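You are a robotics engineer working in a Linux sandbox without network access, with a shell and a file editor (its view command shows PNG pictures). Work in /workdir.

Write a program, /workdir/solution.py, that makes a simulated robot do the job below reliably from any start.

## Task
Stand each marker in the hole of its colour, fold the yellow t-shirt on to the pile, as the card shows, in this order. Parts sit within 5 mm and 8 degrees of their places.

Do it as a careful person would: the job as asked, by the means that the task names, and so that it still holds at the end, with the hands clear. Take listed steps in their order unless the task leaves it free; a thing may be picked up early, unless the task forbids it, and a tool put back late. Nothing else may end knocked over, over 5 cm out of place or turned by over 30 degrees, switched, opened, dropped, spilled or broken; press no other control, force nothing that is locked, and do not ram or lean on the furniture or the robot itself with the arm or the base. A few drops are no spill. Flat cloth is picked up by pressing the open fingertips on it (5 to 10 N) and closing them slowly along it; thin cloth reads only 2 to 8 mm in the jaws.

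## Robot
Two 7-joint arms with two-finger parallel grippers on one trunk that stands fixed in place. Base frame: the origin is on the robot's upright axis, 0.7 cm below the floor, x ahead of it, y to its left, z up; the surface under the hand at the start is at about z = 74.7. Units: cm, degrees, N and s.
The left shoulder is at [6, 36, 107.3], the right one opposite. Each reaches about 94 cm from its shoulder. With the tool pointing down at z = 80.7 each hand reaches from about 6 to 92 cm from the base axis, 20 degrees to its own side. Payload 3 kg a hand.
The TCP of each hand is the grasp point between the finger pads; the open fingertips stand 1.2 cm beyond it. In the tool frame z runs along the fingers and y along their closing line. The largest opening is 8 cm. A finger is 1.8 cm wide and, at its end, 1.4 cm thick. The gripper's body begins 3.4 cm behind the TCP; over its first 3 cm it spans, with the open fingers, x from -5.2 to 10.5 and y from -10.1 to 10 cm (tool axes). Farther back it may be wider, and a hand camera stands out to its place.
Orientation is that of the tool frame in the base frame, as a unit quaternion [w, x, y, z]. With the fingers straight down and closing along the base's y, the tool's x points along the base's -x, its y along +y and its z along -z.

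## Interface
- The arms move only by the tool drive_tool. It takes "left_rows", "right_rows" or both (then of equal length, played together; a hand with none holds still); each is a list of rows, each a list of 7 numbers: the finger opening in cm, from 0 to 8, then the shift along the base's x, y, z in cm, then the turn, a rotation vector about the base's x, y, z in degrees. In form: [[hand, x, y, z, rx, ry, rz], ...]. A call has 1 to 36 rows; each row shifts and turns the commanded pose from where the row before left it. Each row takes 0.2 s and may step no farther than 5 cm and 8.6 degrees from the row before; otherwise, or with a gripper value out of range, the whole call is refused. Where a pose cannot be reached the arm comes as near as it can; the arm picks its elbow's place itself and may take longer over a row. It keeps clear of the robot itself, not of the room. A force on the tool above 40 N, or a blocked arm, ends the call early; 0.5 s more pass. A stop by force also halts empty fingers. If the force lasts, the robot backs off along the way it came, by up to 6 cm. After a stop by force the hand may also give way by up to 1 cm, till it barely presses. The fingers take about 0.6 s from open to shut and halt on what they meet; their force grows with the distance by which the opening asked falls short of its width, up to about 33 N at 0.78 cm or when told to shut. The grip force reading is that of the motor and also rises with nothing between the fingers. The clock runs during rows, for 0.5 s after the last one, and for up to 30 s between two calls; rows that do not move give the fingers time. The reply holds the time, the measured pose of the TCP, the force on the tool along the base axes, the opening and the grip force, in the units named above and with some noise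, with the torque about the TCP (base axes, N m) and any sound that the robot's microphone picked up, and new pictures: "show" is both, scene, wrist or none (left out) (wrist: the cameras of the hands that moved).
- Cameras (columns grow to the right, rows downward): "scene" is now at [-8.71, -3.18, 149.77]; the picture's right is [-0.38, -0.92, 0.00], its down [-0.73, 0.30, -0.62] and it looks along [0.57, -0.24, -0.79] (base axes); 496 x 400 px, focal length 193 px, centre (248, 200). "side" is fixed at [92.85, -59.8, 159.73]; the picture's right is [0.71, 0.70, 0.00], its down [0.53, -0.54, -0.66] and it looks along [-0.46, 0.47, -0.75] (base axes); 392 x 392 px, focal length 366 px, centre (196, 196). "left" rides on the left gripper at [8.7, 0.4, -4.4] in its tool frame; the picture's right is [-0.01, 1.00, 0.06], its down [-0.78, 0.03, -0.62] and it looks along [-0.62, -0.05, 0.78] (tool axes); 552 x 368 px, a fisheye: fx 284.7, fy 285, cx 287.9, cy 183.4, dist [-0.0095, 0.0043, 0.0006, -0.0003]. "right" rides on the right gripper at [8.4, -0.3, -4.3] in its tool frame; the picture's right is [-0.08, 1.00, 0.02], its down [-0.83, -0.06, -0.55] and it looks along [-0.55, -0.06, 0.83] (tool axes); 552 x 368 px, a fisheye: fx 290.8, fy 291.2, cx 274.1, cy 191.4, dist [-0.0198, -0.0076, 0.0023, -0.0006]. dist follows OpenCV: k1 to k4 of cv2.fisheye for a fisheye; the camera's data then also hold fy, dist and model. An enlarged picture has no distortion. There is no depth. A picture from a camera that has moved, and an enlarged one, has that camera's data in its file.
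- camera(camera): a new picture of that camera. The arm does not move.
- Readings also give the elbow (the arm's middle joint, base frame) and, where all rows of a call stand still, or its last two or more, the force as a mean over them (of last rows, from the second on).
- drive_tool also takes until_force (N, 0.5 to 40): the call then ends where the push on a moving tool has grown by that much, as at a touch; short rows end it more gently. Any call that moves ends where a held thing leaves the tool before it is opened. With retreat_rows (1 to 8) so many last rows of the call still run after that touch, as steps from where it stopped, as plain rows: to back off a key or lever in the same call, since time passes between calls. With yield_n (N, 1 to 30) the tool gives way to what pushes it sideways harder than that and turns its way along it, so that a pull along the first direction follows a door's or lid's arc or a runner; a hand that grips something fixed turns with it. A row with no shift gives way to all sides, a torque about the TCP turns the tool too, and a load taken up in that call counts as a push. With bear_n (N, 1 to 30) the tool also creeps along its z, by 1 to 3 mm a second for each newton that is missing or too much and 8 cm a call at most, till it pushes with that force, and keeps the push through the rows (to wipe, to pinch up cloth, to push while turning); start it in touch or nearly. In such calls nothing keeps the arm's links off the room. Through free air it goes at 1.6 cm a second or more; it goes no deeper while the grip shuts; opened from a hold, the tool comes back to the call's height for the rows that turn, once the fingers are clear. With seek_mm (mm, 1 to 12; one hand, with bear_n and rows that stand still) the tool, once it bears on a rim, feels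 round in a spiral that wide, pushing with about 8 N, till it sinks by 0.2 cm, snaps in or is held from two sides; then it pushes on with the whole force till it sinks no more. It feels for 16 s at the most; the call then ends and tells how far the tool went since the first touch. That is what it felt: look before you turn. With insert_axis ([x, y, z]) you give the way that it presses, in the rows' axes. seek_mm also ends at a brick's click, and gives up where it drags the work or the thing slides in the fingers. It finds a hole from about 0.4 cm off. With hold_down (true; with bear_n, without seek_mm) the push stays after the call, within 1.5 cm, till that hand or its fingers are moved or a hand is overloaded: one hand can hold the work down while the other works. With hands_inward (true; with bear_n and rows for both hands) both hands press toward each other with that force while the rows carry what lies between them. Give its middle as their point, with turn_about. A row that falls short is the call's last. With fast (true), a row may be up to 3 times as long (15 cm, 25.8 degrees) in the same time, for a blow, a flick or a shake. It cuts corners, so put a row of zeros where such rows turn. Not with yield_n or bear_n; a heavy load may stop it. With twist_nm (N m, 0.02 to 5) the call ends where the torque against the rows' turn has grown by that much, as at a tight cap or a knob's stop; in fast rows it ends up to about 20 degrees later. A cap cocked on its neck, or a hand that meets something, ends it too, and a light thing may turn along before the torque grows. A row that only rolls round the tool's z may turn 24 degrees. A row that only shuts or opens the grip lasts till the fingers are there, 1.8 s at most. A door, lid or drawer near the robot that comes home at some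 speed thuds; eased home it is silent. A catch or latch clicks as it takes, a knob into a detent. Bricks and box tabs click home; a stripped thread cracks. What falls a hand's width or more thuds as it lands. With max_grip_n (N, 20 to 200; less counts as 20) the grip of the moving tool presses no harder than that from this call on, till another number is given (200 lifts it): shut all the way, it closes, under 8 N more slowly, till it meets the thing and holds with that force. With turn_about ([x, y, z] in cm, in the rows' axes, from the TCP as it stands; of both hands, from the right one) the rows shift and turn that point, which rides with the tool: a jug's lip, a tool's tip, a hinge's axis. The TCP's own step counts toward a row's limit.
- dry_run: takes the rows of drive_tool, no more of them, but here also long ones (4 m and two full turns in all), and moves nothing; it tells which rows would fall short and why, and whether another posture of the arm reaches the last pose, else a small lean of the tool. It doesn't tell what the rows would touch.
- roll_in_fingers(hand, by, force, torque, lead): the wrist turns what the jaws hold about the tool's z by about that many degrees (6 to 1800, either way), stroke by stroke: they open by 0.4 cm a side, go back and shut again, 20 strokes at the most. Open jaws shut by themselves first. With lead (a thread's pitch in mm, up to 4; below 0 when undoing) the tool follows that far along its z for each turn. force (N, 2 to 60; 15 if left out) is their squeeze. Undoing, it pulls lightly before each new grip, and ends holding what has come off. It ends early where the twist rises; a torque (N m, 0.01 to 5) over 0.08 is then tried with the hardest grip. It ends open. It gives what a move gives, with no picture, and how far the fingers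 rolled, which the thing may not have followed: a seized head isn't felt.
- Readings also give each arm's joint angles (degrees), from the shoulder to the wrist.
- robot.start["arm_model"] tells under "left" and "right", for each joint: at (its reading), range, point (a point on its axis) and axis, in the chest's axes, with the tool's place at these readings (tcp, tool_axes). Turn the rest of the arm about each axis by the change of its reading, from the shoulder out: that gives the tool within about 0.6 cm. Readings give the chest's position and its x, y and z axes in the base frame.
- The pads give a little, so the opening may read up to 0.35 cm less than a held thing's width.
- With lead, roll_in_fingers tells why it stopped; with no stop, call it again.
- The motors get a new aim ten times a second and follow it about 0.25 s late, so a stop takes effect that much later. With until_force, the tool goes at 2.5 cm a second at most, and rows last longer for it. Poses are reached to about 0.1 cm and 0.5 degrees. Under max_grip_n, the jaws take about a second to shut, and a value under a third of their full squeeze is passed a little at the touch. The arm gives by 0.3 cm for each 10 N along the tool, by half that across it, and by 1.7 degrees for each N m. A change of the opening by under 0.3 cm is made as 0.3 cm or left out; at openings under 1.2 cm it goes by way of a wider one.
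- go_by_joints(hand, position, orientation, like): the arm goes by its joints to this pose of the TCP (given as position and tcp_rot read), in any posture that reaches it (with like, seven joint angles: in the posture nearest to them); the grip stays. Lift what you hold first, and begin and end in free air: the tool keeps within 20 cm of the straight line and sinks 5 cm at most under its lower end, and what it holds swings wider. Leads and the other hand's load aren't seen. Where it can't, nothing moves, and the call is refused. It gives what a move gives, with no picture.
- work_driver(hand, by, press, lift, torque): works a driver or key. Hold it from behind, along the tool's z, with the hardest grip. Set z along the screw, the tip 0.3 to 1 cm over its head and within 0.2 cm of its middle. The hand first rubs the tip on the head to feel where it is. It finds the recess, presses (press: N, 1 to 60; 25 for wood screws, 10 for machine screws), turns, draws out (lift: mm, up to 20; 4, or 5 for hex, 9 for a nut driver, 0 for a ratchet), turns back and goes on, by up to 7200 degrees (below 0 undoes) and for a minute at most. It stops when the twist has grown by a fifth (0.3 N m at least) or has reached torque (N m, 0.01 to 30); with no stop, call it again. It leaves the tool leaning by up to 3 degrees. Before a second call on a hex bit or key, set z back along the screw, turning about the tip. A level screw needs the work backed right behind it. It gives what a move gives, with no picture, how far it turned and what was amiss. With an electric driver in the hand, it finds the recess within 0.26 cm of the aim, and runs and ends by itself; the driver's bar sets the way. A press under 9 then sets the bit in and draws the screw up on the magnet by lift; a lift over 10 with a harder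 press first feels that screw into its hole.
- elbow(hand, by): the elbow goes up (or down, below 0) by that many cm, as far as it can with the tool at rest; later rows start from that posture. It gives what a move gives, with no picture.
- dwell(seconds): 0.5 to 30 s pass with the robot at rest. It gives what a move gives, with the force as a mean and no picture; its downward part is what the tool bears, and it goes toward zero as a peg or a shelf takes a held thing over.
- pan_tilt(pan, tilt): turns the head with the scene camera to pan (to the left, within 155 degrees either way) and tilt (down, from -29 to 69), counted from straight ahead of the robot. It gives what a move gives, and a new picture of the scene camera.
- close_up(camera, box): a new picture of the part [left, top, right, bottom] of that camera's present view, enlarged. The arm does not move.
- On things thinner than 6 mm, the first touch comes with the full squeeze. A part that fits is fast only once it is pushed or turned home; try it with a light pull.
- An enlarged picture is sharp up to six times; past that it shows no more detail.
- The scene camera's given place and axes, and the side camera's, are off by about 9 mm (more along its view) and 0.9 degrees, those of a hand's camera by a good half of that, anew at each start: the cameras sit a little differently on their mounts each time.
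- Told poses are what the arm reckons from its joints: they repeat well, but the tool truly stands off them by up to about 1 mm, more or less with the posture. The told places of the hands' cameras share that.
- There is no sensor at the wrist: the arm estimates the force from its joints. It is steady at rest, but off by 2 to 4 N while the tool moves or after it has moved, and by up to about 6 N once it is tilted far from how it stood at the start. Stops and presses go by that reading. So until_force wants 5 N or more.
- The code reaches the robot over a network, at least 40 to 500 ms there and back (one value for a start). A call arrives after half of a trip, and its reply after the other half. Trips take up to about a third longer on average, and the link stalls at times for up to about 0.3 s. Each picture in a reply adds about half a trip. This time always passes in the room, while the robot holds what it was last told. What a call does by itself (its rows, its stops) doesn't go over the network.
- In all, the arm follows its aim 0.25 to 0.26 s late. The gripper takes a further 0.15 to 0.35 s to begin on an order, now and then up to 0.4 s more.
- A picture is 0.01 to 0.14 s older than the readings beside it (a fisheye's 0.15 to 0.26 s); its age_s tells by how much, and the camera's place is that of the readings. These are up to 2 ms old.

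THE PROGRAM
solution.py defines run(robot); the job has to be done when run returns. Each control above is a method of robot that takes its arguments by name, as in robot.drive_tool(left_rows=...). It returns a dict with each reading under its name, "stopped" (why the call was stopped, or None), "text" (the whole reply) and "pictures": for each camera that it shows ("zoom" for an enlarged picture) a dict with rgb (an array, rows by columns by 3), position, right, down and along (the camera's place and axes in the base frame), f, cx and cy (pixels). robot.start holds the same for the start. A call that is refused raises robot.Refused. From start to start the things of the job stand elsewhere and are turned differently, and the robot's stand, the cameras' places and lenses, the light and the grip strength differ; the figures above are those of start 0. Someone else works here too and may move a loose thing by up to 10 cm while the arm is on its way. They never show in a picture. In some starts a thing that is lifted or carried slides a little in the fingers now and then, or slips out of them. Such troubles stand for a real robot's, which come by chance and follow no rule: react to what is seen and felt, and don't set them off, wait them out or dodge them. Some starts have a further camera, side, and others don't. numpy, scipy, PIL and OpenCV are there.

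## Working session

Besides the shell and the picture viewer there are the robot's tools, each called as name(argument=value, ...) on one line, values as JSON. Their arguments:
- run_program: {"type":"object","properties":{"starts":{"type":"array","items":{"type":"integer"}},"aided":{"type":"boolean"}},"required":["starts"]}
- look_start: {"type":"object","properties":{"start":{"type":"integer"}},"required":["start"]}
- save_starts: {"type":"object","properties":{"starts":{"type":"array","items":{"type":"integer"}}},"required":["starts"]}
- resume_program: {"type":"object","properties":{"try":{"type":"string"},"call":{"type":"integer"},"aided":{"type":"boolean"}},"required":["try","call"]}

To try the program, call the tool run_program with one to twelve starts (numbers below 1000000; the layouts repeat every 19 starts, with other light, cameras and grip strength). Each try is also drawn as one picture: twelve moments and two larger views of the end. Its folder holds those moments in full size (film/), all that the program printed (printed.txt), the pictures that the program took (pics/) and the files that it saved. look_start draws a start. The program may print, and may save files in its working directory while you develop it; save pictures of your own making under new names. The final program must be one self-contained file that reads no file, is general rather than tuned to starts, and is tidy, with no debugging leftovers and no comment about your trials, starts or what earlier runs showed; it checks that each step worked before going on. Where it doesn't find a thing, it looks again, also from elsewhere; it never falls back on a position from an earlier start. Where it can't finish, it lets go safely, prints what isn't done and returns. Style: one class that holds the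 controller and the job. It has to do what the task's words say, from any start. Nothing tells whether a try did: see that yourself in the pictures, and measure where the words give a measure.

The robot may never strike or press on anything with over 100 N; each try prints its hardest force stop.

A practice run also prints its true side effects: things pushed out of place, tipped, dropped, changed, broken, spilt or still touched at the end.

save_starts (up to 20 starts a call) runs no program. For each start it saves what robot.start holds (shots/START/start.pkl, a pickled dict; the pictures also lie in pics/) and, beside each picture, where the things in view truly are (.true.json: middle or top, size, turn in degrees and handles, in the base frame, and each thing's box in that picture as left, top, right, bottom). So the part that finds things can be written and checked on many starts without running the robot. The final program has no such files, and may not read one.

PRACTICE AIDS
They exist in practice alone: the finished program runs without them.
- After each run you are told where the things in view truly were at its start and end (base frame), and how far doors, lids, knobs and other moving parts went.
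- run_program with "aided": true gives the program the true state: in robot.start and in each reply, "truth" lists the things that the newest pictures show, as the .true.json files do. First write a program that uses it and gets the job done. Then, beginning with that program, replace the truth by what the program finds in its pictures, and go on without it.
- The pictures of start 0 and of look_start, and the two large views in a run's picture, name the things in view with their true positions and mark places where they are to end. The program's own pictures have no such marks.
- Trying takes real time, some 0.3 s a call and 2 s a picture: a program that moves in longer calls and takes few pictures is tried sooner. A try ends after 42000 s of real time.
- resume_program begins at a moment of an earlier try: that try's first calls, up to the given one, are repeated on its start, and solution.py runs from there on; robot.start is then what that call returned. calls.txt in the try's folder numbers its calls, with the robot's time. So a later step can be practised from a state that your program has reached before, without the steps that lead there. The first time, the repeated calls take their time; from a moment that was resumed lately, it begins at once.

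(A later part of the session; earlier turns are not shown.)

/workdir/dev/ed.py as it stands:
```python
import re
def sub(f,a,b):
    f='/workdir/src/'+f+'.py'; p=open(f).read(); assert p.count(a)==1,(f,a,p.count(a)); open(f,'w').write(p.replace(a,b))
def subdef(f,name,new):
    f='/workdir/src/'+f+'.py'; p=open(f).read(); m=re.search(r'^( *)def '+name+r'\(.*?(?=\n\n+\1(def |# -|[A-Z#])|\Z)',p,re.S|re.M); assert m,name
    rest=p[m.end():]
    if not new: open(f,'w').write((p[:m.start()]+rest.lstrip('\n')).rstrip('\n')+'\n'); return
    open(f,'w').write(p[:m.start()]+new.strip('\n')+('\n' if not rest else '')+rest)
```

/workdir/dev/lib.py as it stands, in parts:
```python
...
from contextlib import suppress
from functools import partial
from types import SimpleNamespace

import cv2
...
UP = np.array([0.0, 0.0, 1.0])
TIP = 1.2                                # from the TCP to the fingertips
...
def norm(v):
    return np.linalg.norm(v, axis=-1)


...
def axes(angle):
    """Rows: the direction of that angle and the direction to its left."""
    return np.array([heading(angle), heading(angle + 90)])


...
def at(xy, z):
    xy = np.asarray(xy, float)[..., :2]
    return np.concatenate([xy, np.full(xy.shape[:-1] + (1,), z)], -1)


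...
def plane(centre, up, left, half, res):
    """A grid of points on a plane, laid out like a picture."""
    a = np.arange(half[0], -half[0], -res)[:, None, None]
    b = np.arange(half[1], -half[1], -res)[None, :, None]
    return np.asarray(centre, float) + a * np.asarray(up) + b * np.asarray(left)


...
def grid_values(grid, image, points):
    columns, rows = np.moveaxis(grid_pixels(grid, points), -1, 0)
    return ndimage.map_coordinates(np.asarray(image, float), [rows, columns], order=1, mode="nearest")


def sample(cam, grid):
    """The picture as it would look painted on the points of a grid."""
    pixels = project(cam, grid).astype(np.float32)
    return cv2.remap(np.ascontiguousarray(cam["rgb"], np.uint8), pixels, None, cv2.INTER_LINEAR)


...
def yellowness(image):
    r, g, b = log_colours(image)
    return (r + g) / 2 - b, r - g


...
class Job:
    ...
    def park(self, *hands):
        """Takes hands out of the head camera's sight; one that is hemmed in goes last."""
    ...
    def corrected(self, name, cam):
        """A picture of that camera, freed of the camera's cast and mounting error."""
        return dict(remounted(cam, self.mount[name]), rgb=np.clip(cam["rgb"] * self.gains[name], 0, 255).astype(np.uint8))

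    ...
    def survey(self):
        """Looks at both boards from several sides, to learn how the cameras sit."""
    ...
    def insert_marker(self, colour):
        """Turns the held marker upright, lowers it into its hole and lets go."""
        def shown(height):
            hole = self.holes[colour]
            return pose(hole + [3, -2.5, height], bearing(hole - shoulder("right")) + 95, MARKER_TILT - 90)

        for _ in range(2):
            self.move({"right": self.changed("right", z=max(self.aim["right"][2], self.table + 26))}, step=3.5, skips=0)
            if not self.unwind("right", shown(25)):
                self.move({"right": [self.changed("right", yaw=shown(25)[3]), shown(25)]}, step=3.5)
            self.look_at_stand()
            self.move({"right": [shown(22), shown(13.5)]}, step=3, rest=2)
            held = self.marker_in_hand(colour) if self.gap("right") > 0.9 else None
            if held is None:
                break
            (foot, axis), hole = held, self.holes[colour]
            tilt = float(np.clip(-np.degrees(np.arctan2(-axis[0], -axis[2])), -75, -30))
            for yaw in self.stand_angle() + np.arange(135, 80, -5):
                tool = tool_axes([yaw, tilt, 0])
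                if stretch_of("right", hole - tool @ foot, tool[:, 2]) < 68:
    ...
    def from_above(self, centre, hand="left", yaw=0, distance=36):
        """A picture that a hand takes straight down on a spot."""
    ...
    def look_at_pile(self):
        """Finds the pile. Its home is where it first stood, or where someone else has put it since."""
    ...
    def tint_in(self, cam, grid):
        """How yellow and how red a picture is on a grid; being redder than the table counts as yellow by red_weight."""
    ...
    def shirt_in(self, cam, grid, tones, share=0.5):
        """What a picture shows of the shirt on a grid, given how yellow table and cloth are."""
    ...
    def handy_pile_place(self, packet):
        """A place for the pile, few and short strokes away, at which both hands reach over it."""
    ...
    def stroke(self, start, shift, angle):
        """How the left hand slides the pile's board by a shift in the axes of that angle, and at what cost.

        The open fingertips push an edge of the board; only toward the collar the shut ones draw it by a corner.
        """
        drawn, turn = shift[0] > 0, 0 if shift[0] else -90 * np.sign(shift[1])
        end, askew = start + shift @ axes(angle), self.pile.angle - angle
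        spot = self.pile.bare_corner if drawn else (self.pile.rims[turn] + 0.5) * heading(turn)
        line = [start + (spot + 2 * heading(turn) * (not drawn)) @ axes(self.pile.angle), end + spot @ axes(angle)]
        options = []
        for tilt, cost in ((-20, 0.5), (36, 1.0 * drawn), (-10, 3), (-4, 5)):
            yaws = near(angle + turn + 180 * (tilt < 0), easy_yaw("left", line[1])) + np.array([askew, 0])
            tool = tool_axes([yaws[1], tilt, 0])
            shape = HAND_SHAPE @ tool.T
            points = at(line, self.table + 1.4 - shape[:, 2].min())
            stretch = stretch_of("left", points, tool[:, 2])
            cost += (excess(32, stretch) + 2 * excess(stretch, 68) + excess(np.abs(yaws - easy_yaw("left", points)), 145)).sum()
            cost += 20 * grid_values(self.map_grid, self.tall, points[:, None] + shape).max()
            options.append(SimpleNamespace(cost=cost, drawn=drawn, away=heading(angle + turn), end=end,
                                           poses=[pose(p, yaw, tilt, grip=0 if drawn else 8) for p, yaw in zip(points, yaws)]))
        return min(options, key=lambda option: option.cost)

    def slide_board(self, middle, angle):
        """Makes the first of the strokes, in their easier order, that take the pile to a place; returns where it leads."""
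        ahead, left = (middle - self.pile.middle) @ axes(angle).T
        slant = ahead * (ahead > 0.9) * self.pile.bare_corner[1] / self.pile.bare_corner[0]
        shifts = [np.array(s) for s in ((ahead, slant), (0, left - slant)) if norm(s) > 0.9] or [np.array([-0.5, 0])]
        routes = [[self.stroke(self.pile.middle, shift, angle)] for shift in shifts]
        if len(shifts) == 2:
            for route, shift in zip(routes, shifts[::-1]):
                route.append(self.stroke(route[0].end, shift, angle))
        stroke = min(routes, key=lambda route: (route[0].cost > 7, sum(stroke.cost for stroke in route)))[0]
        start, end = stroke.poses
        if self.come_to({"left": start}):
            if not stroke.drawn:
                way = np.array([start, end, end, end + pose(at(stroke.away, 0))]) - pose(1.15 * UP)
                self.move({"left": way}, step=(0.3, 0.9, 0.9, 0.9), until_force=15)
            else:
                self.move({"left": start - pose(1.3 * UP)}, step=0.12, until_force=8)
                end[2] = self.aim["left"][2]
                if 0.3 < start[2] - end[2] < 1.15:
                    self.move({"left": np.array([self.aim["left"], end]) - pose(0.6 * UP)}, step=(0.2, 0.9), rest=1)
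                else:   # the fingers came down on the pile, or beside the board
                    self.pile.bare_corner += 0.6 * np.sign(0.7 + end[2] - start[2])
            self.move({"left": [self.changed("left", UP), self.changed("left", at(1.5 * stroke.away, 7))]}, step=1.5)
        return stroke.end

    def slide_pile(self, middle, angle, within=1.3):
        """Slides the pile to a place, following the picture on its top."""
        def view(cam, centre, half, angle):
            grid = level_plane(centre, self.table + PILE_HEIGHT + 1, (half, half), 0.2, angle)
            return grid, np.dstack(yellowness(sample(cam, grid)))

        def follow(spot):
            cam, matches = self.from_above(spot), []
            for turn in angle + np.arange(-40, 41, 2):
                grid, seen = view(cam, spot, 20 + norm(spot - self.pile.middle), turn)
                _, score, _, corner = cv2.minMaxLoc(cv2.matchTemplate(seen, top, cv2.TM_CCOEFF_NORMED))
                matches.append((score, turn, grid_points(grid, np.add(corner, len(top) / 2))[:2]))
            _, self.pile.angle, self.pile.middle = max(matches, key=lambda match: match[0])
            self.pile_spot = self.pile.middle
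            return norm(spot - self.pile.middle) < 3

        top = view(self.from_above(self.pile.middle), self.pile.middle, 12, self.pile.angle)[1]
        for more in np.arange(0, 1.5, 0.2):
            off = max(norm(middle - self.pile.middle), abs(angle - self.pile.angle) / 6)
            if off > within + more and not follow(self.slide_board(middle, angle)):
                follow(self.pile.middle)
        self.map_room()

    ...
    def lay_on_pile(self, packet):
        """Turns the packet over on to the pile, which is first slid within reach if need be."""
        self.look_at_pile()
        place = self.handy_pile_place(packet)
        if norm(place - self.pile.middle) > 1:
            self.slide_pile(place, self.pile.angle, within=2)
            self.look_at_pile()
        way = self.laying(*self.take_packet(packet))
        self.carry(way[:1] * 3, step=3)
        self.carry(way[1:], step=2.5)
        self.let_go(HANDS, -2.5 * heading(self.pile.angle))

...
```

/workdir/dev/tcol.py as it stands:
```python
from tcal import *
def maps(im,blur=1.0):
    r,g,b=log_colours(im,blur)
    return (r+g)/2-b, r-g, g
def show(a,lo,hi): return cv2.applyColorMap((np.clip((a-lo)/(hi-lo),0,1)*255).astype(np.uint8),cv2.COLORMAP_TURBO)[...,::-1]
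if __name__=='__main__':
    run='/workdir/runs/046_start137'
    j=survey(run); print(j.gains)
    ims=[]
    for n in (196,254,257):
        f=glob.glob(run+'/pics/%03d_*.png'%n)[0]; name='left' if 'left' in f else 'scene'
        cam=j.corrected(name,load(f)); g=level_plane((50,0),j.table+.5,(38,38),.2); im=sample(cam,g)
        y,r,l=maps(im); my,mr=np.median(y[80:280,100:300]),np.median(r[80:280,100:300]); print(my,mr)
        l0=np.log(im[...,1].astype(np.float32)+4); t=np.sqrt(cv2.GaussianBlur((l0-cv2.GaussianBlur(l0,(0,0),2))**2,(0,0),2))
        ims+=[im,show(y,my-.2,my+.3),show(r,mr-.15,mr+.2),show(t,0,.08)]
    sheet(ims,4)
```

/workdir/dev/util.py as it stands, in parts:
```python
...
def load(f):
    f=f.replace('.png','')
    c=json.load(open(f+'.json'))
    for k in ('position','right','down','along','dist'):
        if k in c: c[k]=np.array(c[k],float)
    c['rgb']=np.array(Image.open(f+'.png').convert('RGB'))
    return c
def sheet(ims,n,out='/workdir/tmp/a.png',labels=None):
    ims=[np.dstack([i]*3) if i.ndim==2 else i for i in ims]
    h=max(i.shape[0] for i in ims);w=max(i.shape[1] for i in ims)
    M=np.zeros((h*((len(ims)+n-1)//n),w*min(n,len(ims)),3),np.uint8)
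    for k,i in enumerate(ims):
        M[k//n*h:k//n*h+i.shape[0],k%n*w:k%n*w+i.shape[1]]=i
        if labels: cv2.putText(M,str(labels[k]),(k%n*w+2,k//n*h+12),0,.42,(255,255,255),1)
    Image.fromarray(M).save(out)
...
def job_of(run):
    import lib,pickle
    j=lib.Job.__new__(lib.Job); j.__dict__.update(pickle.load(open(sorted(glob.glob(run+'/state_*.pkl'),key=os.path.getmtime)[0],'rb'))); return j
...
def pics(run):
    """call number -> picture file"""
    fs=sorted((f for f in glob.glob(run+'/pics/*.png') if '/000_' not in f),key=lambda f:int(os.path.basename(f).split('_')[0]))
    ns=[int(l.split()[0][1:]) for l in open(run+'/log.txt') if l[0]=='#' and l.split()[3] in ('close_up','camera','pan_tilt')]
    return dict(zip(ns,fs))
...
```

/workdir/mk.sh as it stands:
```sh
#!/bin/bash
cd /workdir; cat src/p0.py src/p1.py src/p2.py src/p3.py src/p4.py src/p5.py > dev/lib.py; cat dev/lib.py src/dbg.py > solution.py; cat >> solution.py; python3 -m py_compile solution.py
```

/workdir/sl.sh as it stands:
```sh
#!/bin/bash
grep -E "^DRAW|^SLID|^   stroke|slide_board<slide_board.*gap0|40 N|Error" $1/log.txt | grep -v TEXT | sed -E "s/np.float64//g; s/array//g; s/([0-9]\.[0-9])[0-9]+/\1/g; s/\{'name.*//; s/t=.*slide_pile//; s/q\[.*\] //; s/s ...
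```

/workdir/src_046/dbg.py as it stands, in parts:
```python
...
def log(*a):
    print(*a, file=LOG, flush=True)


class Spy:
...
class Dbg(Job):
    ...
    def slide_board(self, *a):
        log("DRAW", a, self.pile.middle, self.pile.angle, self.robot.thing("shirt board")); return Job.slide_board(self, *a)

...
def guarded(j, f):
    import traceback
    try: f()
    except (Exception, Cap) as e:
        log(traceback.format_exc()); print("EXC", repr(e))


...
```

```bash
cd /workdir/dev && cat > /tmp/e.py <<'EOF'
from ed import *
sub('p0','from functools import partial\n','from functools import partial\nfrom itertools import permutations\n')
sub('p5','''        The open fingertips push an edge of the board; only toward the collar the shut ones draw it by a corner.
        """
        drawn, turn = shift[0] > 0, 0''','''        The open fingertips push an edge of the board; along its diagonal the shut ones draw it by a corner.
        """
        drawn, turn = shift.all(), 0''')
sub('p5','''            cost += 20 * grid_values(self.map_grid, self.tall, points[:, None] + shape).max()
''','''            cost += 20 * grid_values(self.map_grid, self.tall, points[:, None] + shape).max() + 4 * (drawn and shift[0] < 0)
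''')
sub('p5','''    def slide_board(self, middle, angle):
        """Makes the first of the strokes, in their easier order, that take the pile to a place; returns where it leads."""
        ahead, left = (middle - self.pile.middle) @ axes(angle).T
        slant = ahead * (ahead > 0.9) * self.pile.bare_corner[1] / self.pile.bare_corner[0]
        shifts = [np.array(s) for s in ((ahead, slant), (0, left - slant)) if norm(s) > 0.9] or [np.array([-0.5, 0])]
        routes = [[self.stroke(self.pile.middle, shift, angle)] for shift in shifts]
        if len(shifts) == 2:
            for route, shift in zip(routes, shifts[::-1]):
                route.append(self.stroke(route[0].end, shift, angle))
        stroke = min(routes, key=lambda route: (route[0].cost > 7, sum(stroke.cost for stroke in route)))[0]
        start, end = stroke.poses
''','''    def first_strokes(self, middle, angle):
        """The first stroke of each route that takes the pile to a place, the easiest route first."""
        ahead, left = (middle - self.pile.middle) @ axes(angle).T
        diagonal, routes = ahead * self.pile.bare_corner[1] / self.pile.bare_corner[0], []
        for slant in [diagonal] if ahead > 0.9 else [0, diagonal] if ahead < -0.9 else [0]:
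            shifts = [np.array(s) for s in ((ahead, slant), (0, left - slant)) if norm(s) > 0.9] or [np.array([-0.5, 0])]
            for shift, *later in permutations(shifts):
                first = self.stroke(self.pile.middle, shift, angle)
                routes.append([first] + [self.stroke(first.end, s, angle) for s in later])
        return [route[0] for route in sorted(routes, key=lambda route: sum(stroke.cost for stroke in route))]

    def slide_board(self, stroke):
        start, end = stroke.poses
''')
sub('p5','''at(1.5 * stroke.away, 7))]}, step=1.5)
        return stroke.end
''','''at(1.5 * stroke.away, 7))]}, step=1.5)
''')
sub('p5','''        top = view(self.from_above(self.pile.middle), self.pile.middle, 12, self.pile.angle)[1]
        for more in np.arange(0, 1.5, 0.2):
            off = max(norm(middle - self.pile.middle), abs(angle - self.pile.angle) / 6)
            if off > within + more and not follow(self.slide_board(middle, angle)):
                follow(self.pile.middle)
''','''        top, in_vain = view(self.from_above(self.pile.middle), self.pile.middle, 12, self.pile.angle)[1], 0
        for more in np.arange(0, 1.5, 0.2):
            if max(norm(middle - self.pile.middle), abs(angle - self.pile.angle) / 6) < within + more:
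                break
            before, strokes = self.pile.middle, self.first_strokes(middle, angle)
            stroke = strokes[in_vain % len(strokes)]
            self.slide_board(stroke)
            if not follow(stroke.end):
                follow(self.pile.middle)
            in_vain = in_vain + 1 if norm(self.pile.middle - before) < 0.5 else 0
''')
sub('p5','''        place = self.handy_pile_place(packet)
        if norm(place - self.pile.middle) > 1:
            self.slide_pile(place, self.pile.angle, within=2)
            self.look_at_pile()
''','''        for _ in range(2):
            place = self.handy_pile_place(packet)
            if norm(place - self.pile.middle) > 1:
                self.slide_pile(place, self.pile.angle, within=2)
                self.look_at_pile()
''')
sub('dbg','''log("DRAW", a, self.pile.middle''','''log("DRAW", a[0].drawn, a[0].end, "from", self.pile.middle''')
EOF
PYTHONPATH=. python3 /tmp/e.py; cd ..; cat > dev/slide4.py <<'EOF'
def run(robot):
    j = Dbg(Spy(robot)); j.survey(); j.look_at_pile(); log("table", j.table)
    home = j.pile.middle, j.pile.angle
    for k in range(2):
        packet = SimpleNamespace(middle=j.middle + [[-14, -10], [-7, -11]][k], angle=[25, 55][k], length=22.5, width=18.5)
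        for _ in range(2):
            place = j.handy_pile_place(packet)
            if norm(place - j.pile.middle) > 1:
                guarded(j, lambda: j.slide_pile(place, j.pile.angle, within=2))
                j.look_at_pile()
        guarded(j, lambda: j.slide_pile(*home))
        j.look_at_pile()
    j.park()
EOF
./mk.sh < dev/slide4.py; cd dev; cat > thang.py <<'EOF'
from tcol import *
run='/workdir/runs/047_start137'
j=job_of(run); P=pics(run); ims=[]; print(j.tones,j.red_weight)
for n in (222,233,244,307,317,334):
    cam=j.corrected('scene',load(P[n])); top=at(j.middle,j.table+46)
    grid = plane(top - (28 + TIP) * UP, UP, (0, 1, 0), (28, 20), 0.2)
    s=j.shirt_in(cam,grid,j.tones); im=sample(cam,grid); y,r=yellowness(im)
    print(n,s.yellow[20:35, 60:140].mean(),s.mask[40:170, 40:160].mean())
    ims+=[im,show(y,.5,1.1),show(r,.2,.5),show(j.tint_in(cam,grid)[0],.6,1.5),s.mask.astype(np.uint8)*255]
sheet([ims[5*k+i] for i in range(5) for k in range(6)],6)
EOF
python3 thang.py
```

```text
(np.float32(0.80600774), np.float32(1.3980179)) 8
222 0.0 0.017243589743589742
233 0.995 0.9551282051282052
244 1.0 1.0
307 1.0 0.995
317 1.0 0.8883333333333333
334 1.0 0.9585897435897436
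```

View /workdir/tmp/a.png

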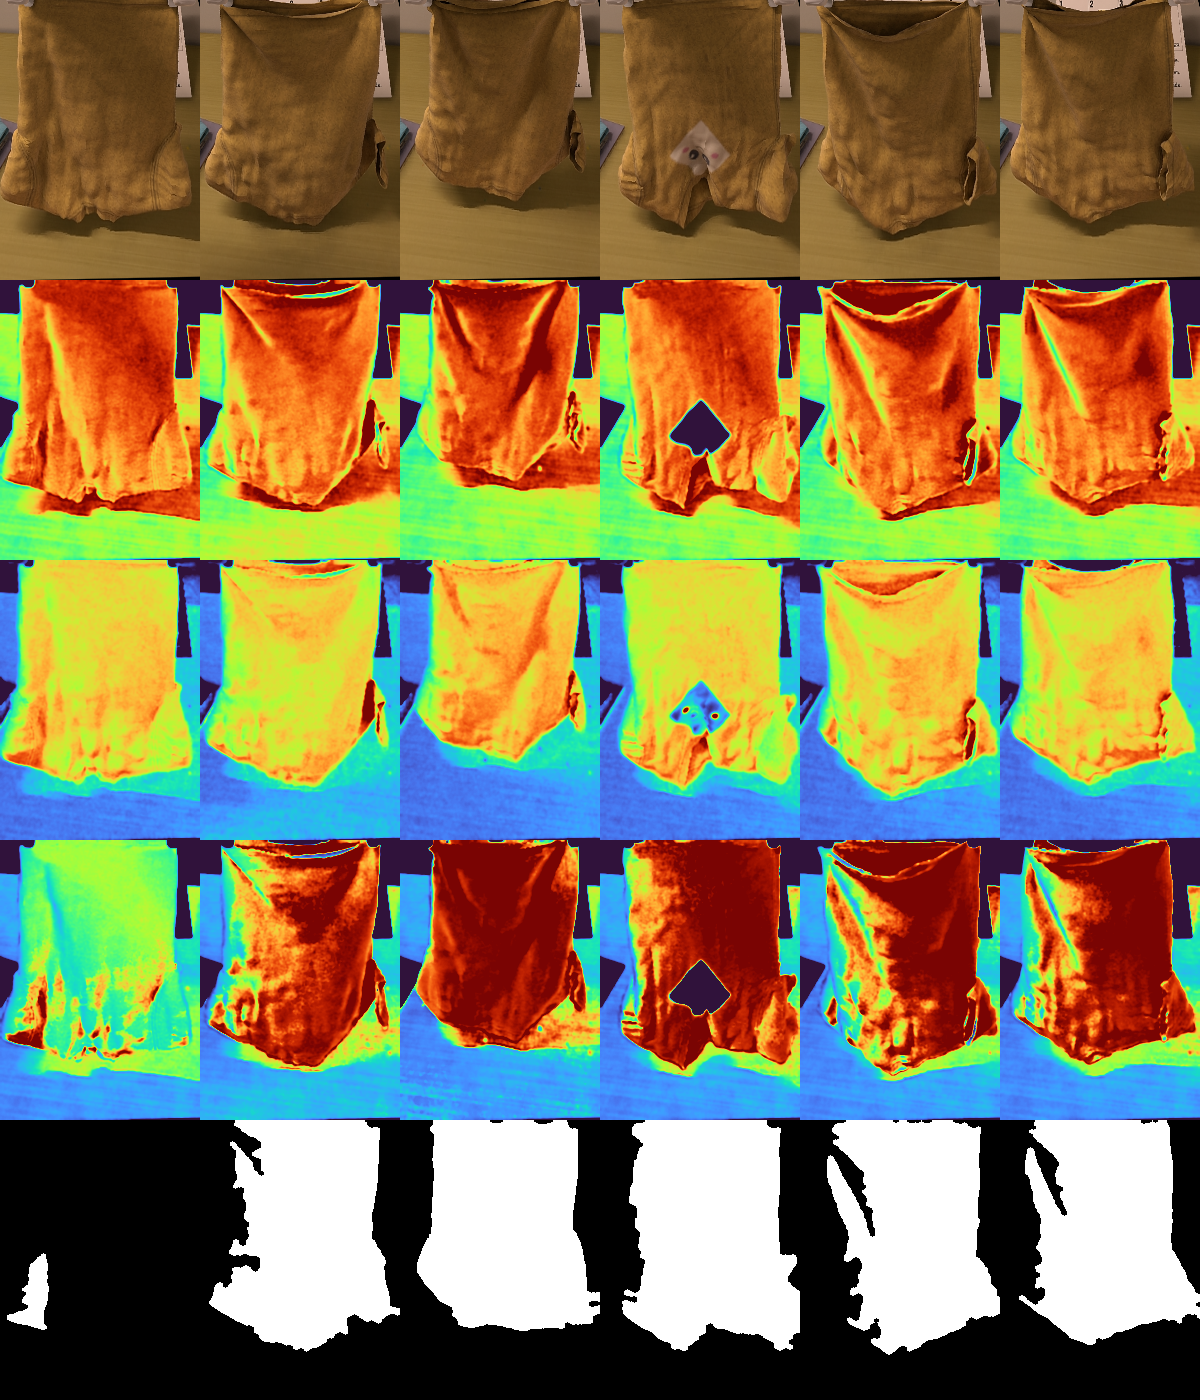

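run_program(starts=[500,139,120,101,82,119,105,108,111,112,113,121], aided=true)

```text
start 500: the program ran to its end; ended at 223 s after 91 calls; force stops 0; side effects: none; picture: runs/048_start500/film.png
truly, at the start (base frame, cm): fabric marker middle [48.9, -24.5, 75.6], turned 7.0 degrees; fabric marker middle [55.2, -24.5, 75.6], turned -24.0 degrees; fabric marker middle [43.5, -22.9, 75.6], turned -7.0 degrees; yellow t-shirt middle [54.6, 16.4, 77.5], its own corners (two of the hem, then the upper outer ends) [[46.7, 16.6, 74.5], [54.0, 16.9, 74.4], [58.7, 6.2, 74.4], [49.8, 24.5, 74.4]], the middle of its top edge [62.8, 13.5, 74.8], 20% lying open; marker board middle [53.0, -23.6, 74.6], turned -95.0 degrees; marker stand middle [61.8, -24.5, 76.9], turned -95.0 degrees; folding card middle [96.0, 2.5, 87.6], turned -105.0 degrees
truly, at the end (base frame, cm): fabric marker middle [48.9, -24.5, 75.6], turned 7.0 degrees; fabric marker middle [55.2, -24.5, 75.6], turned -24.0 degrees; fabric marker middle [43.5, -22.9, 75.6], turned -7.0 degrees; yellow t-shirt middle [53.1, 11.6, 76.5], its own corners (two of the hem, then the upper outer ends) [[45.3, 8.3, 74.5], [52.2, 11.7, 74.5], [61.3, 5.1, 74.4], [46.0, 14.9, 74.9]], the middle of its top edge [62.7, 14.3, 74.9], 20% lying open

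start 139: the program ran to its end; ended at 206 s after 81 calls; force stops 0; side effects: none; picture: runs/048_start139/film.png
truly, at the start (base frame, cm): fabric marker middle [48.9, -24.6, 75.6], turned 7.0 degrees; fabric marker middle [55.2, -24.5, 75.6], turned -24.0 degrees; fabric marker middle [43.5, -23.0, 75.6], turned -7.0 degrees; yellow t-shirt middle [54.6, 16.4, 77.5], its own corners (two of the hem, then the upper outer ends) [[46.7, 16.6, 74.5], [54.0, 16.9, 74.4], [58.7, 6.2, 74.4], [49.8, 24.5, 74.4]], the middle of its top edge [62.8, 13.5, 74.8], 20% lying open; marker board middle [53.0, -23.7, 74.6], turned -95.0 degrees; marker stand middle [61.8, -24.5, 76.9], turned -95.0 degrees
truly, at the end (base frame, cm): fabric marker middle [48.9, -24.6, 75.6], turned 7.0 degrees; fabric marker middle [55.2, -24.5, 75.6], turned -24.0 degrees; fabric marker middle [43.5, -23.0, 75.6], turned -7.0 degrees; yellow t-shirt middle [53.2, 12.8, 76.6], its own corners (two of the hem, then the upper outer ends) [[45.2, 10.4, 74.5], [52.6, 13.0, 74.5], [60.4, 5.4, 74.4], [46.3, 16.4, 74.4]], the middle of its top edge [62.9, 13.8, 74.9], 20% lying open

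start 120: the program ran to its end; ended at 211 s after 79 calls; force stops 0; side effects: none; picture: runs/048_start120/film.png
truly, at the start (base frame, cm): fabric marker middle [48.9, -24.5, 75.6], turned 7.0 degrees; fabric marker middle [55.2, -24.5, 75.6], turned -24.0 degrees; fabric marker middle [43.5, -22.9, 75.6], turned -7.0 degrees; yellow t-shirt middle [54.6, 16.4, 77.5], its own corners (two of the hem, then the upper outer ends) [[46.7, 16.6, 74.5], [54.0, 16.9, 74.4], [58.7, 6.2, 74.4], [49.8, 24.5, 74.4]], the middle of its top edge [62.8, 13.5, 74.8], 20% lying open; marker board middle [53.0, -23.6, 74.6], turned -95.0 degrees; marker stand middle [61.8, -24.5, 76.9], turned -95.0 degrees; folding card middle [96.0, 2.5, 87.6], turned -105.0 degrees; folded t-shirt middle [65.7, 50.2, 77.9]
truly, at the end (base frame, cm): fabric marker middle [48.9, -24.5, 75.6], turned 7.0 degrees; fabric marker middle [55.2, -24.5, 75.6], turned -24.0 degrees; fabric marker middle [43.5, -22.9, 75.6], turned -7.0 degrees; yellow t-shirt middle [53.3, 13.1, 77.5], its own corners (two of the hem, then the upper outer ends) [[45.4, 10.7, 74.5], [52.3, 13.4, 74.4], [60.4, 5.1, 74.4], [46.7, 18.3, 74.8]], the middle of its top edge [62.5, 13.6, 74.8], 20% lying open

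start 101: the program ran to its end; ended at 271 s after 104 calls; force stops 1, the hardest at 40 N; side effects: none; picture: runs/048_start101/film.png
truly, at the start (base frame, cm): fabric marker middle [48.9, -24.5, 75.6], turned 7.0 degrees; fabric marker middle [55.2, -24.5, 75.6], turned -24.0 degrees; fabric marker middle [43.5, -22.9, 75.6], turned -7.0 degrees; yellow t-shirt middle [54.6, 16.4, 77.5], its own corners (two of the hem, then the upper outer ends) [[46.7, 16.6, 74.5], [54.0, 16.9, 74.4], [58.7, 6.2, 74.4], [49.8, 24.5, 74.4]], the middle of its top edge [62.8, 13.5, 74.8], 20% lying open; marker board middle [53.0, -23.6, 74.6], turned -95.0 degrees; marker stand middle [61.8, -24.5, 76.9], turned -95.0 degrees; folded t-shirt middle [65.7, 50.2, 77.9]; folded t-shirt middle [65.9, 50.6, 75.9]
truly, at the end (base frame, cm): fabric marker middle [48.9, -24.5, 75.6], turned 7.0 degrees; fabric marker middle [55.2, -24.5, 75.6], turned -24.0 degrees; fabric marker middle [43.5, -22.9, 75.6], turned -7.0 degrees; yellow t-shirt middle [55.3, 13.1, 77.5], its own corners (two of the hem, then the upper outer ends) [[47.1, 12.5, 74.5], [54.5, 13.6, 74.4], [60.2, 3.9, 74.4], [50.3, 19.0, 74.4]], the middle of its top edge [64.0, 11.4, 74.8], 20% lying open

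start 82: the program ran to its end; ended at 197 s after 75 calls; force stops 0; side effects: none; picture: runs/048_start82/film.png
truly, at the start (base frame, cm): fabric marker middle [48.9, -24.5, 75.6], turned 7.0 degrees; fabric marker middle [55.2, -24.5, 75.6], turned -24.0 degrees; fabric marker middle [43.5, -22.9, 75.6], turned -7.0 degrees; yellow t-shirt middle [54.6, 16.4, 77.5], its own corners (two of the hem, then the upper outer ends) [[46.7, 16.6, 74.5], [54.0, 16.9, 74.4], [58.7, 6.2, 74.4], [49.8, 24.5, 74.4]], the middle of its top edge [62.8, 13.5, 74.8], 20% lying open; marker board middle [53.0, -23.6, 74.6], turned -95.0 degrees; marker stand middle [61.8, -24.5, 76.9], turned -95.0 degrees
truly, at the end (base frame, cm): fabric marker middle [48.9, -24.5, 75.6], turned 7.0 degrees; fabric marker middle [55.2, -24.5, 75.6], turned -24.0 degrees; fabric marker middle [43.5, -22.9, 75.6], turned -7.0 degrees; yellow t-shirt middle [53.0, 13.0, 77.3], its own corners (two of the hem, then the upper outer ends) [[45.3, 9.8, 74.5], [51.9, 13.2, 74.4], [60.5, 5.6, 74.4], [46.2, 17.0, 74.5]], the middle of its top edge [62.4, 14.2, 74.9], 20% lying open

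start 119: the program ran to its end; ended at 282 s after 93 calls; force stops 0; side effects: none; picture: runs/048_start119/film.png
truly, at the start (base frame, cm): fabric marker middle [47.0, -20.9, 74.5], turned -138.0 degrees; fabric marker middle [52.1, -19.6, 74.5], turned -166.0 degrees; fabric marker middle [41.2, -21.1, 74.5], turned 24.0 degrees; yellow t-shirt middle [39.0, 18.2, 76.5], its own corners (two of the hem, then the upper outer ends) [[42.5, 23.3, 73.4], [38.1, 17.0, 74.8], [30.3, 23.1, 73.7], [48.8, 11.9, 73.4]], the middle of its top edge [31.4, 20.5, 73.4], 19% lying open; marker board middle [50.5, -19.6, 73.6], turned -86.0 degrees; marker stand middle [59.8, -19.0, 75.8], turned -86.0 degrees; folding card middle [86.7, 20.4, 86.5], turned -83.0 degrees
truly, at the end (base frame, cm): fabric marker middle [47.0, -20.9, 74.5], turned -138.0 degrees; fabric marker middle [52.1, -19.6, 74.5], turned -166.0 degrees; fabric marker middle [41.2, -21.1, 74.5], turned 24.0 degrees; yellow t-shirt middle [37.0, 16.6, 76.5], its own corners (two of the hem, then the upper outer ends) [[35.6, 21.0, 73.4], [36.8, 15.7, 75.0], [26.9, 18.7, 73.7], [48.8, 12.1, 73.4]], the middle of its top edge [29.2, 17.0, 73.4], 21% lying open

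start 105: the program ran to its end; ended at 199 s after 78 calls; force stops 0; side effects: none; picture: runs/048_start105/film.png
truly, at the start (base frame, cm): fabric marker middle [43.3, -42.3, 74.7], turned -3.0 degrees; fabric marker middle [48.3, -42.9, 74.7], turned 14.0 degrees; fabric marker middle [37.1, -43.6, 74.7], turned -168.0 degrees; yellow t-shirt middle [44.8, -1.6, 76.6], its own corners (two of the hem, then the upper outer ends) [[36.9, -2.1, 73.5], [44.1, -1.2, 73.5], [49.7, -11.5, 73.5], [39.3, 6.1, 73.5]], the middle of its top edge [53.2, -3.9, 73.9], 20% lying open; marker board middle [46.8, -42.3, 73.7], turned -84.0 degrees; marker stand middle [55.7, -41.4, 76.2], turned -84.0 degrees
truly, at the end (base frame, cm): fabric marker middle [43.3, -42.3, 74.7], turned -3.0 degrees; fabric marker middle [48.3, -42.9, 74.7], turned 14.0 degrees; fabric marker middle [37.1, -43.6, 74.7], turned -168.0 degrees; yellow t-shirt middle [44.8, -1.6, 76.5], its own corners (two of the hem, then the upper outer ends) [[36.9, -2.1, 73.5], [44.1, -1.2, 73.5], [49.7, -11.5, 73.5], [39.3, 6.0, 73.5]], the middle of its top edge [53.2, -3.9, 73.9], 20% lying open

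start 108: the program ran to its end; ended at 244 s after 89 calls; force stops 0; side effects: none; picture: runs/048_start108/film.png
truly, at the start (base frame, cm): fabric marker middle [43.6, -36.3, 74.6], turned -7.0 degrees; fabric marker middle [49.8, -38.3, 74.6], turned 167.0 degrees; fabric marker middle [39.1, -37.1, 74.6], turned -22.0 degrees; yellow t-shirt middle [44.5, 3.3, 76.5], its own corners (two of the hem, then the upper outer ends) [[36.7, 2.2, 73.4], [43.8, 3.7, 73.4], [50.1, -6.2, 73.4], [38.5, 10.5, 73.4]], the middle of its top edge [53.0, 1.7, 73.8], 20% lying open; marker board middle [48.9, -36.9, 73.6], turned -95.0 degrees; folding card middle [89.4, -2.7, 86.5], turned -97.0 degrees; marker stand middle [58.0, -37.6, 75.9], turned -95.0 degrees
truly, at the end (base frame, cm): fabric marker middle [43.6, -36.3, 74.6], turned -7.0 degrees; fabric marker middle [49.8, -38.3, 74.6], turned 167.0 degrees; fabric marker middle [39.1, -37.1, 74.6], turned -22.0 degrees; yellow t-shirt middle [44.5, 3.3, 76.5], its own corners (two of the hem, then the upper outer ends) [[36.7, 2.2, 73.4], [43.8, 3.7, 73.4], [50.1, -6.2, 73.4], [38.0, 10.8, 73.4]], the middle of its top edge [53.0, 1.7, 73.8], 21% lying open

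start 111: the program ran to its end; ended at 366 s after 160 calls; force stops 0; side effects: none; picture: runs/048_start111/film.png
truly, at the start (base frame, cm): fabric marker middle [50.7, -14.0, 75.5], turned 173.0 degrees; fabric marker middle [54.9, -13.1, 75.5], turned -15.0 degrees; fabric marker middle [45.8, -12.6, 75.5], turned -28.0 degrees; yellow t-shirt middle [45.5, 23.6, 77.2], its own corners (two of the hem, then the upper outer ends) [[56.4, 24.9, 74.4], [49.1, 25.4, 74.3], [46.4, 18.3, 74.3], [42.8, 15.2, 74.3]], the middle of its top edge [37.3, 20.4, 74.3], 23% lying open; marker stand middle [63.5, -13.5, 76.9], turned -92.0 degrees; marker board middle [54.4, -13.2, 74.5], turned -92.0 degrees; tea towel middle [70.1, -54.5, 75.9], its own corners [[58.6, -58.9, 74.3], [67.3, -53.9, 74.3], [78.1, -60.5, 74.3], [67.2, -44.2, 74.3]], 24% lying open; folding card middle [92.9, 23.0, 87.5], turned -85.0 degrees
truly, at the end (base frame, cm): fabric marker middle [50.7, -14.0, 75.5], turned 173.0 degrees; fabric marker middle [54.9, -13.1, 75.5], turned -15.0 degrees; fabric marker middle [45.8, -12.6, 75.5], turned -28.0 degrees; yellow t-shirt middle [45.6, 23.3, 76.3], its own corners (two of the hem, then the upper outer ends) [[56.7, 24.5, 74.4], [49.2, 25.2, 74.3], [46.4, 18.2, 74.3], [42.9, 15.1, 74.3]], the middle of its top edge [36.8, 20.1, 74.3], 22% lying open

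start 112: the program ran to its end; ended at 427 s after 160 calls; force stops 0; side effects: none; picture: runs/048_start112/film.png
truly, at the start (base frame, cm): fabric marker middle [48.6, -16.5, 74.6], turned -164.0 degrees; fabric marker middle [53.7, -14.5, 74.6], turned 14.0 degrees; fabric marker middle [43.9, -14.2, 74.6], turned 5.0 degrees; yellow t-shirt middle [53.7, 24.0, 76.4], its own corners (two of the hem, then the upper outer ends) [[61.6, 23.6, 73.4], [54.4, 23.5, 73.4], [49.9, 34.3, 73.4], [58.3, 15.7, 73.4]], the middle of its top edge [45.6, 27.1, 73.8], 20% lying open; marker board middle [52.4, -15.6, 73.6], turned -95.0 degrees; marker stand middle [61.5, -16.3, 76.0], turned -95.0 degrees; tea towel middle [64.3, -58.1, 75.0], its own corners [[52.2, -61.0, 73.4], [61.5, -57.1, 73.4], [71.3, -65.1, 73.4], [62.7, -47.5, 73.4]], 24% lying open
truly, at the end (base frame, cm): fabric marker middle [48.6, -16.5, 74.6], turned -164.0 degrees; fabric marker middle [53.7, -14.5, 74.6], turned 14.0 degrees; fabric marker middle [43.9, -14.2, 74.6], turned 5.0 degrees; yellow t-shirt middle [55.1, 21.0, 75.1], its own corners (two of the hem, then the upper outer ends) [[65.1, 22.7, 73.4], [55.2, 23.1, 73.4], [48.8, 29.4, 75.2], [62.6, 11.6, 73.4]], the middle of its top edge [44.5, 22.5, 73.4], 25% lying open

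start 113: the program ran to its end; ended at 170 s after 70 calls; force stops 0; side effects: none; picture: runs/048_start113/film.png
truly, at the start (base frame, cm): fabric marker middle [43.8, -33.4, 75.2], turned 12.0 degrees; fabric marker middle [47.7, -32.0, 75.2], turned 17.0 degrees; fabric marker middle [37.4, -33.1, 75.2], turned 3.0 degrees; yellow t-shirt middle [45.6, 7.0, 77.1], its own corners (two of the hem, then the upper outer ends) [[53.6, 6.3, 74.0], [43.0, 6.4, 76.2], [38.0, 12.4, 74.4], [50.9, -1.8, 74.0]], the middle of its top edge [37.2, 9.6, 74.1], 20% lying open; marker stand middle [55.9, -32.1, 76.6], turned -84.0 degrees; marker board middle [46.7, -33.1, 74.2], turned -84.0 degrees; tea towel middle [62.1, -75.0, 75.6], its own corners [[50.4, -78.7, 74.0], [59.4, -74.2, 74.0], [69.7, -81.5, 74.0], [59.9, -64.6, 74.0]], 24% lying open
truly, at the end (base frame, cm): fabric marker middle [43.8, -33.4, 75.2], turned 12.0 degrees; fabric marker middle [47.7, -32.0, 75.2], turned 17.0 degrees; fabric marker middle [37.4, -33.1, 75.2], turned 3.0 degrees; yellow t-shirt middle [45.7, 7.0, 77.0], its own corners (two of the hem, then the upper outer ends) [[53.6, 6.3, 74.0], [43.0, 6.4, 76.2], [38.0, 12.4, 74.4], [50.9, -1.8, 74.0]], the middle of its top edge [37.2, 9.6, 74.1], 20% lying open

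start 121: the program ran to its end; ended at 138 s after 65 calls; force stops 0; side effects: none; picture: runs/048_start121/film.png
truly, at the start (base frame, cm): fabric marker middle [49.2, -30.8, 75.8], turned -165.0 degrees; fabric marker middle [54.1, -30.8, 75.8], turned 19.0 degrees; fabric marker middle [44.1, -32.2, 75.8], turned 23.0 degrees; yellow t-shirt middle [48.2, 5.6, 77.3], its own corners (two of the hem, then the upper outer ends) [[51.8, 7.5, 74.6], [44.4, 8.2, 74.6], [37.7, 5.0, 74.6], [50.6, -2.3, 74.6]], the middle of its top edge [39.8, 2.6, 75.6], 22% lying open; marker board middle [52.7, -31.7, 74.8], turned -84.0 degrees; marker stand middle [61.9, -30.6, 77.3], turned -84.0 degrees; tea towel middle [72.0, -71.8, 76.2], its own corners [[60.9, -77.2, 74.6], [69.2, -71.4, 74.6], [80.5, -77.1, 74.6], [68.3, -61.8, 74.6]], 24% lying open
truly, at the end (base frame, cm): fabric marker middle [49.2, -30.8, 75.8], turned -165.0 degrees; fabric marker middle [54.1, -30.8, 75.8], turned 19.0 degrees; fabric marker middle [44.1, -32.2, 75.8], turned 23.0 degrees; yellow t-shirt middle [48.2, 5.6, 77.3], its own corners (two of the hem, then the upper outer ends) [[51.8, 7.5, 74.6], [44.4, 8.2, 74.6], [37.7, 5.0, 74.6], [50.6, -2.3, 74.6]], the middle of its top edge [39.8, 2.6, 75.6], 22% lying open; folded t-shirt middle [41.6, 42.9, 78.0]
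```

```bash
cd /workdir && for s in 500 139 120 101 82 119 111 112; do r=runs/048_start$s; echo "== $r layout $((s%19))"; ./sl.sh $r | grep -v "stroke\|^#[0-9]* l" ; done; grep -B3 -A2 "40 N (" runs/048_start101/log.txt | cut -c1-250
```

```text
== runs/048_start500 layout 6
DRAW True [53.2 30.1] from [65.5 50.2] 18.4 
SLID None (([52.9 , 31.2]), 18.4) [53.6 30.8] 16.4 
DRAW True [65.5 50.2 ] from [53.6 30.6] 18.4 
SLID None (([65.5, 50.2]), 18.4) [65.9 49.1] 22.4 
DRAW True [53.5 28.1] from [65.9 49.5 ] 19.9 
DRAW False [53.0 30.9] from [53.9 28.4] 19.9 
DRAW False [53.1 31.0] from [54.0 28.6] 19.9 
DRAW False [53.2 31.0] from [54.1 28.6] 19.9 
SLID None (([52.5, 30.7]), 19.9) [54.0 28.4] 19.9 
DRAW True [66.2 48.2] from [53.9 27.9] 22.8 
DRAW False [65.4 50.2] from [66.3 47.5] 20.4 
SLID None (([65.5, 50.2]), 18.4) [64.7 49.0] 26.4 
== runs/048_start139 layout 6
DRAW True [52.6 28.9 ] from [65.5 50.2] 18.4 
DRAW False [51.9 32.0] from [52.8 29.5] 16.4 
DRAW False [51.9 31.9] from [52.7 29.5] 16.4 
SLID None (([51.6, 31.9 ]), 18.4) [52.7 29.7] 16.4 
DRAW True [65.4 50.5] from [52.8 29.3] 18.4 
SLID None (([65.5, 50.2]), 18.4) [65.3 50.3] 18.4 
DRAW True [52.4 29.0] from [65.3 50.5] 18.4 
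SLID None (([51.7, 31.2]), 18.4) [52.9 29.4] 18.4 
DRAW True [65.5 50.2] from [52.9 29.3] 18.4 
SLID None (([65.5, 50.2]), 18.4) [65.6 50.1] 20.4 
== runs/048_start120 layout 6
DRAW False [66.0 49.1] from [65.6 50.4] 16.8 
DRAW True [54.0 30. ] from [66.1 49.1] 16.8 
SLID None (([53.9, 30.1]), 16.8) [54.0 30.0] 14.8 
DRAW True [66.1 48.6] from [53.9 29.7] 18.4 
DRAW False [65.6 50.4] from [66.3 48.3] 18.8 
SLID None (([65.6, 50.4]), 16.8) [65.1 50.2] 20.8 
DRAW True [52.7 30.3] from [65.0 50.3] 18.4 
SLID None (([52.7, 30.4]), 18.4) [52.7 30.6] 16.4 
DRAW True [65.6 50.3] from [52.8 30.5] 18.4 
SLID None (([65.6, 50.4]), 16.8) [65.4 50.0] 18.8 
== runs/048_start101 layout 6
DRAW True [52.8 28.8] from [65.7 50.2] 18.4 
DRAW False [64.9 52.2] from [65.6 50.1] 18.4 
DRAW True [51.9 31.4] from [64.5 52.2] 20.4 
SLID None (([52.1, 30.9]), 18.4) [52.9 32.1] 20.4 
DRAW True [64.9 52.3] from [52.6 31.9] 20.5 
DRAW False [65.4 50.1] from [64.9 51.5] 20.4 
SLID None (([65.7 , 50.2]), 18.4) [66.7 50.0] 26.4 
DRAW False [63.9 56.7 ] from [67.0 50.2] 26.0 
DRAW False [63.4 55.6] from [63. 56.5] 32.0 
DRAW True [53.1 30.8] from [63.6 55.2] 28.0 
SLID None (([52.9, 31.1]), 26.0) [52.1 32.4 ] 20.0 
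DRAW False [53.0 29.1] from [51.9 32.4] 18.8 
DRAW True [65.7 50.1] from [53.3 29.5] 20.4 
SLID None (([65.7 , 50.2]), 18.4) [65.4 49.7] 20.4 
== runs/048_start82 layout 6
DRAW True [53.4 29.9] from [65.6 50.2] 18.4 
SLID None (([52.9, 31.2]), 18.4) [54.1 30.5 ] 18.4 
DRAW True [65.8 49.6] from [54.1 30.4] 18.4 
SLID None (([65.6, 50.2]), 18.4) [66.2 48.8] 22.4 
DRAW True [53.6 27.8] from [66.1 49.1] 19.6 
SLID None (([52.6, 30.5]), 19.6) [52.7 28.7] 13.6 
DRAW True [65.7 50. ] from [52.7 28.4] 18.4 
DRAW False [65.8 50.3] from [66.3 48.9 ] 24.4 
SLID None (([65.6, 50.2]), 18.4) [66.2 49.3 ] 24.4 
== runs/048_start119 layout 5
DRAW False [54.1 46.2 ] from [48.6 54.5] 33.6 
DRAW False [40.1 36.6 ] from [54.2 46.0] 33.6 
SLID None (([40.0, 36.7]), 33.6) [40.9 35.9] 37.6 
DRAW True [46.3 57.8] from [41.1 35.6] 39.8 
DRAW False [48.7 54.5] from [46.7 57.5] 35.6 
SLID None (([48.6, 54.5]), 33.6) [49.0 54.7] 35.6 
DRAW False [54.4 46.6] from [48.8 54.9] 34.0 
DRAW False [39.5 36.5] from [54.9 47.0] 36.0 
SLID None (([39.5, 36.5]), 34.0) [39.6 36.4] 36.0 
DRAW True [45.3 59.4] from [39.8 36.3] 36.8 
DRAW False [48.6 54.5] from [45.7 58.8] 35.6 
DRAW False [48.8 54.2] from [50.3 55.3] 43.6 
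SLID None (([48.6, 54.5]), 33.6) [49.0 54.3] 39.6 
== runs/048_start111 layout 16
DRAW False [49.6 42.1] from [57.7 59.2] -25.2 
SLID None (([49.6, 42.1]), -25.2) [49.9 42.3] -25.2 
DRAW False [58.0 59.1] from [50.1 42.3] -24.6 
DRAW False [58.0 59.1] from [50.1 42.3] -25.2 
DRAW False [58.0 59.1] from [50.1 42.3 ] -25.2 
DRAW False [58.1 59.1] from [50.1 42.3 ] -25.2 
DRAW False [57.9 59.2 ] from [49.9 42.3] -25.2 
DRAW False [57.9 59.1] from [50.0 42.3] -25.2 
DRAW False [57.9 59.1] from [50.0 42.3] -25.2 
DRAW False [58. 59.1] from [50.0 42.3] -25.2 
SLID None (([57.7, 59.2]), -25.2) [50.0 42.3] -25.2 
DRAW False [58.0 59.1] from [50.1 42.4] -25.3 
DRAW False [57.9 59.2 ] from [50.0 42.4] -25.2 
DRAW False [58.0 59.1] from [50.1 42.4] -25.2 
DRAW False [58.1 59.1] from [50.2 42.3] -25.2 
DRAW False [58.0 59.1] from [50.1 42.4] -25.2 
DRAW False [58.1 59.1] from [50.2 42.3] -25.2 
DRAW False [58.0 59.1] from [50.1 42.4] -25.2 
DRAW False [58.1 59.1] from [50.2 42.3] -25.2 
SLID None (([57.7, 59.2]), -25.2) [50.1 42.4] -25.2 
== runs/048_start112 layout 17
DRAW False [52.0 45.8] from [57.1 57.7] -23.1 
DRAW False [51.7 45.1] from [55.6 43.5] -5.1 
SLID None (([52.0, 45.8]), -23.1) [52.0 44.6] -17.1 
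DRAW False [50.5 38.7] from [52.0 44.5] -14.2 
SLID None (([50.5, 38.7]), -14.2) [51.2 39.2] -10.2 
DRAW False [49.5 40.0] from [51.3 39.2] -11.6 
DRAW False [57.2 57.7] from [49.4 39.6] -15.1 
DRAW False [49.5 55.9] from [50.5 58.2] 8.8 
DRAW True [56.6 56.5] from [51.2 55.2 ] -1.1 
DRAW False [57.7 57.5] from [56.7 55.3] -15.1 
DRAW False [57.6 57.5] from [56.7 55.5] -15.1 
SLID None (([57.1, 57.7]), -23.1) [56.8 55.3] -15.1 
DRAW False [51.9 39.1] from [56.8 55.4 ] -16.6 
SLID None (([51.9, 39.1]), -16.6) [54.0 39.4] -6.6 
DRAW False [50.0 41.3 ] from [54.3 39.4] -5.5 
DRAW False [57.2 57.7] from [49.3 39.3] -9.1 
DRAW False [57.2 57.7] from [49.3 39.3] -9.1 
DRAW False [57.3 57.7] from [49.4 39.1] -9.1 
DRAW False [57.3 57.7 ] from [49.4 39.2] -9.1 
DRAW False [57.2 57.7] from [49.3 39.1] -9.1 
DRAW False [57.2 57.7] from [49.4 39.3] -9.1 
DRAW False [57.3 57.6] from [49.4 39.1] -9.1 
SLID None (([57.1, 57.7]), -23.1) [49.3 39.3] -9.1 
DRAW True [52.8  28.84] from [65.7  50.21] 18.43490219116211 {'name': 'shirt board', 'centre': [65.4, 50.4, 74.6], 'size': [21.8, 26.1, 0.6], 'yaw': -74.0, 'tilt': 0, 'foot_top_z': [74.3, 75.0]}
#33 t=57.8 real=47 drive_tool travel<come_to<slide_board l[73.4, 62.89, 76.99] F[0.9, -0.7, -0.2] gap0.0 q[-42, 67, 34, 64, -34, 68, -169] 
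#34 t=60.4 real=55 drive_tool slide_board<slide_board<slide_pile l[73.42, 62.92, 76.37] F[0.9, -1.0, 1.0] gap0.0 q[-42, 68, 34, 63, -35, 68, -170] STOP stopped in row 10 (left hand): the force on the tool changed by as much as was asked; the commande
#35 t=61.9 real=60 drive_tool slide_board<slide_board<slide_pile l[73.45, 62.87, 76.5] F[0.9, -0.7, 0.4] gap0.0 q[-42, 68, 33, 64, -35, 68, -169] STOP stopped in row 5 (left hand): the force on the tool passed its limit at 40 N (the readings are from
   TEXT left joints allow a turn about the tool's z of: [40.0, -310.0] | stops so far: 1, the hardest at 40 N | stopped in row 5 (left hand): the force on the tool passed its limit at 40 N (the readings are from after the stop); the commanded pose is
#36 t=63.7 real=64 drive_tool slide_board<slide_board<slide_pile l[74.83, 63.26, 83.32] F[1.9, -1.1, -1.2] gap0.0 q[-41, 64, 35, 60, -32, 75, -171] 
#37 t=70.0 real=68 drive_tool travel<from_above<follow l[58.44, 28.9, 106.55] F[2.1, -0.6, -0.5] gap7.94 q[-19, 16, 29, 98, -3, 95, 11] 
```

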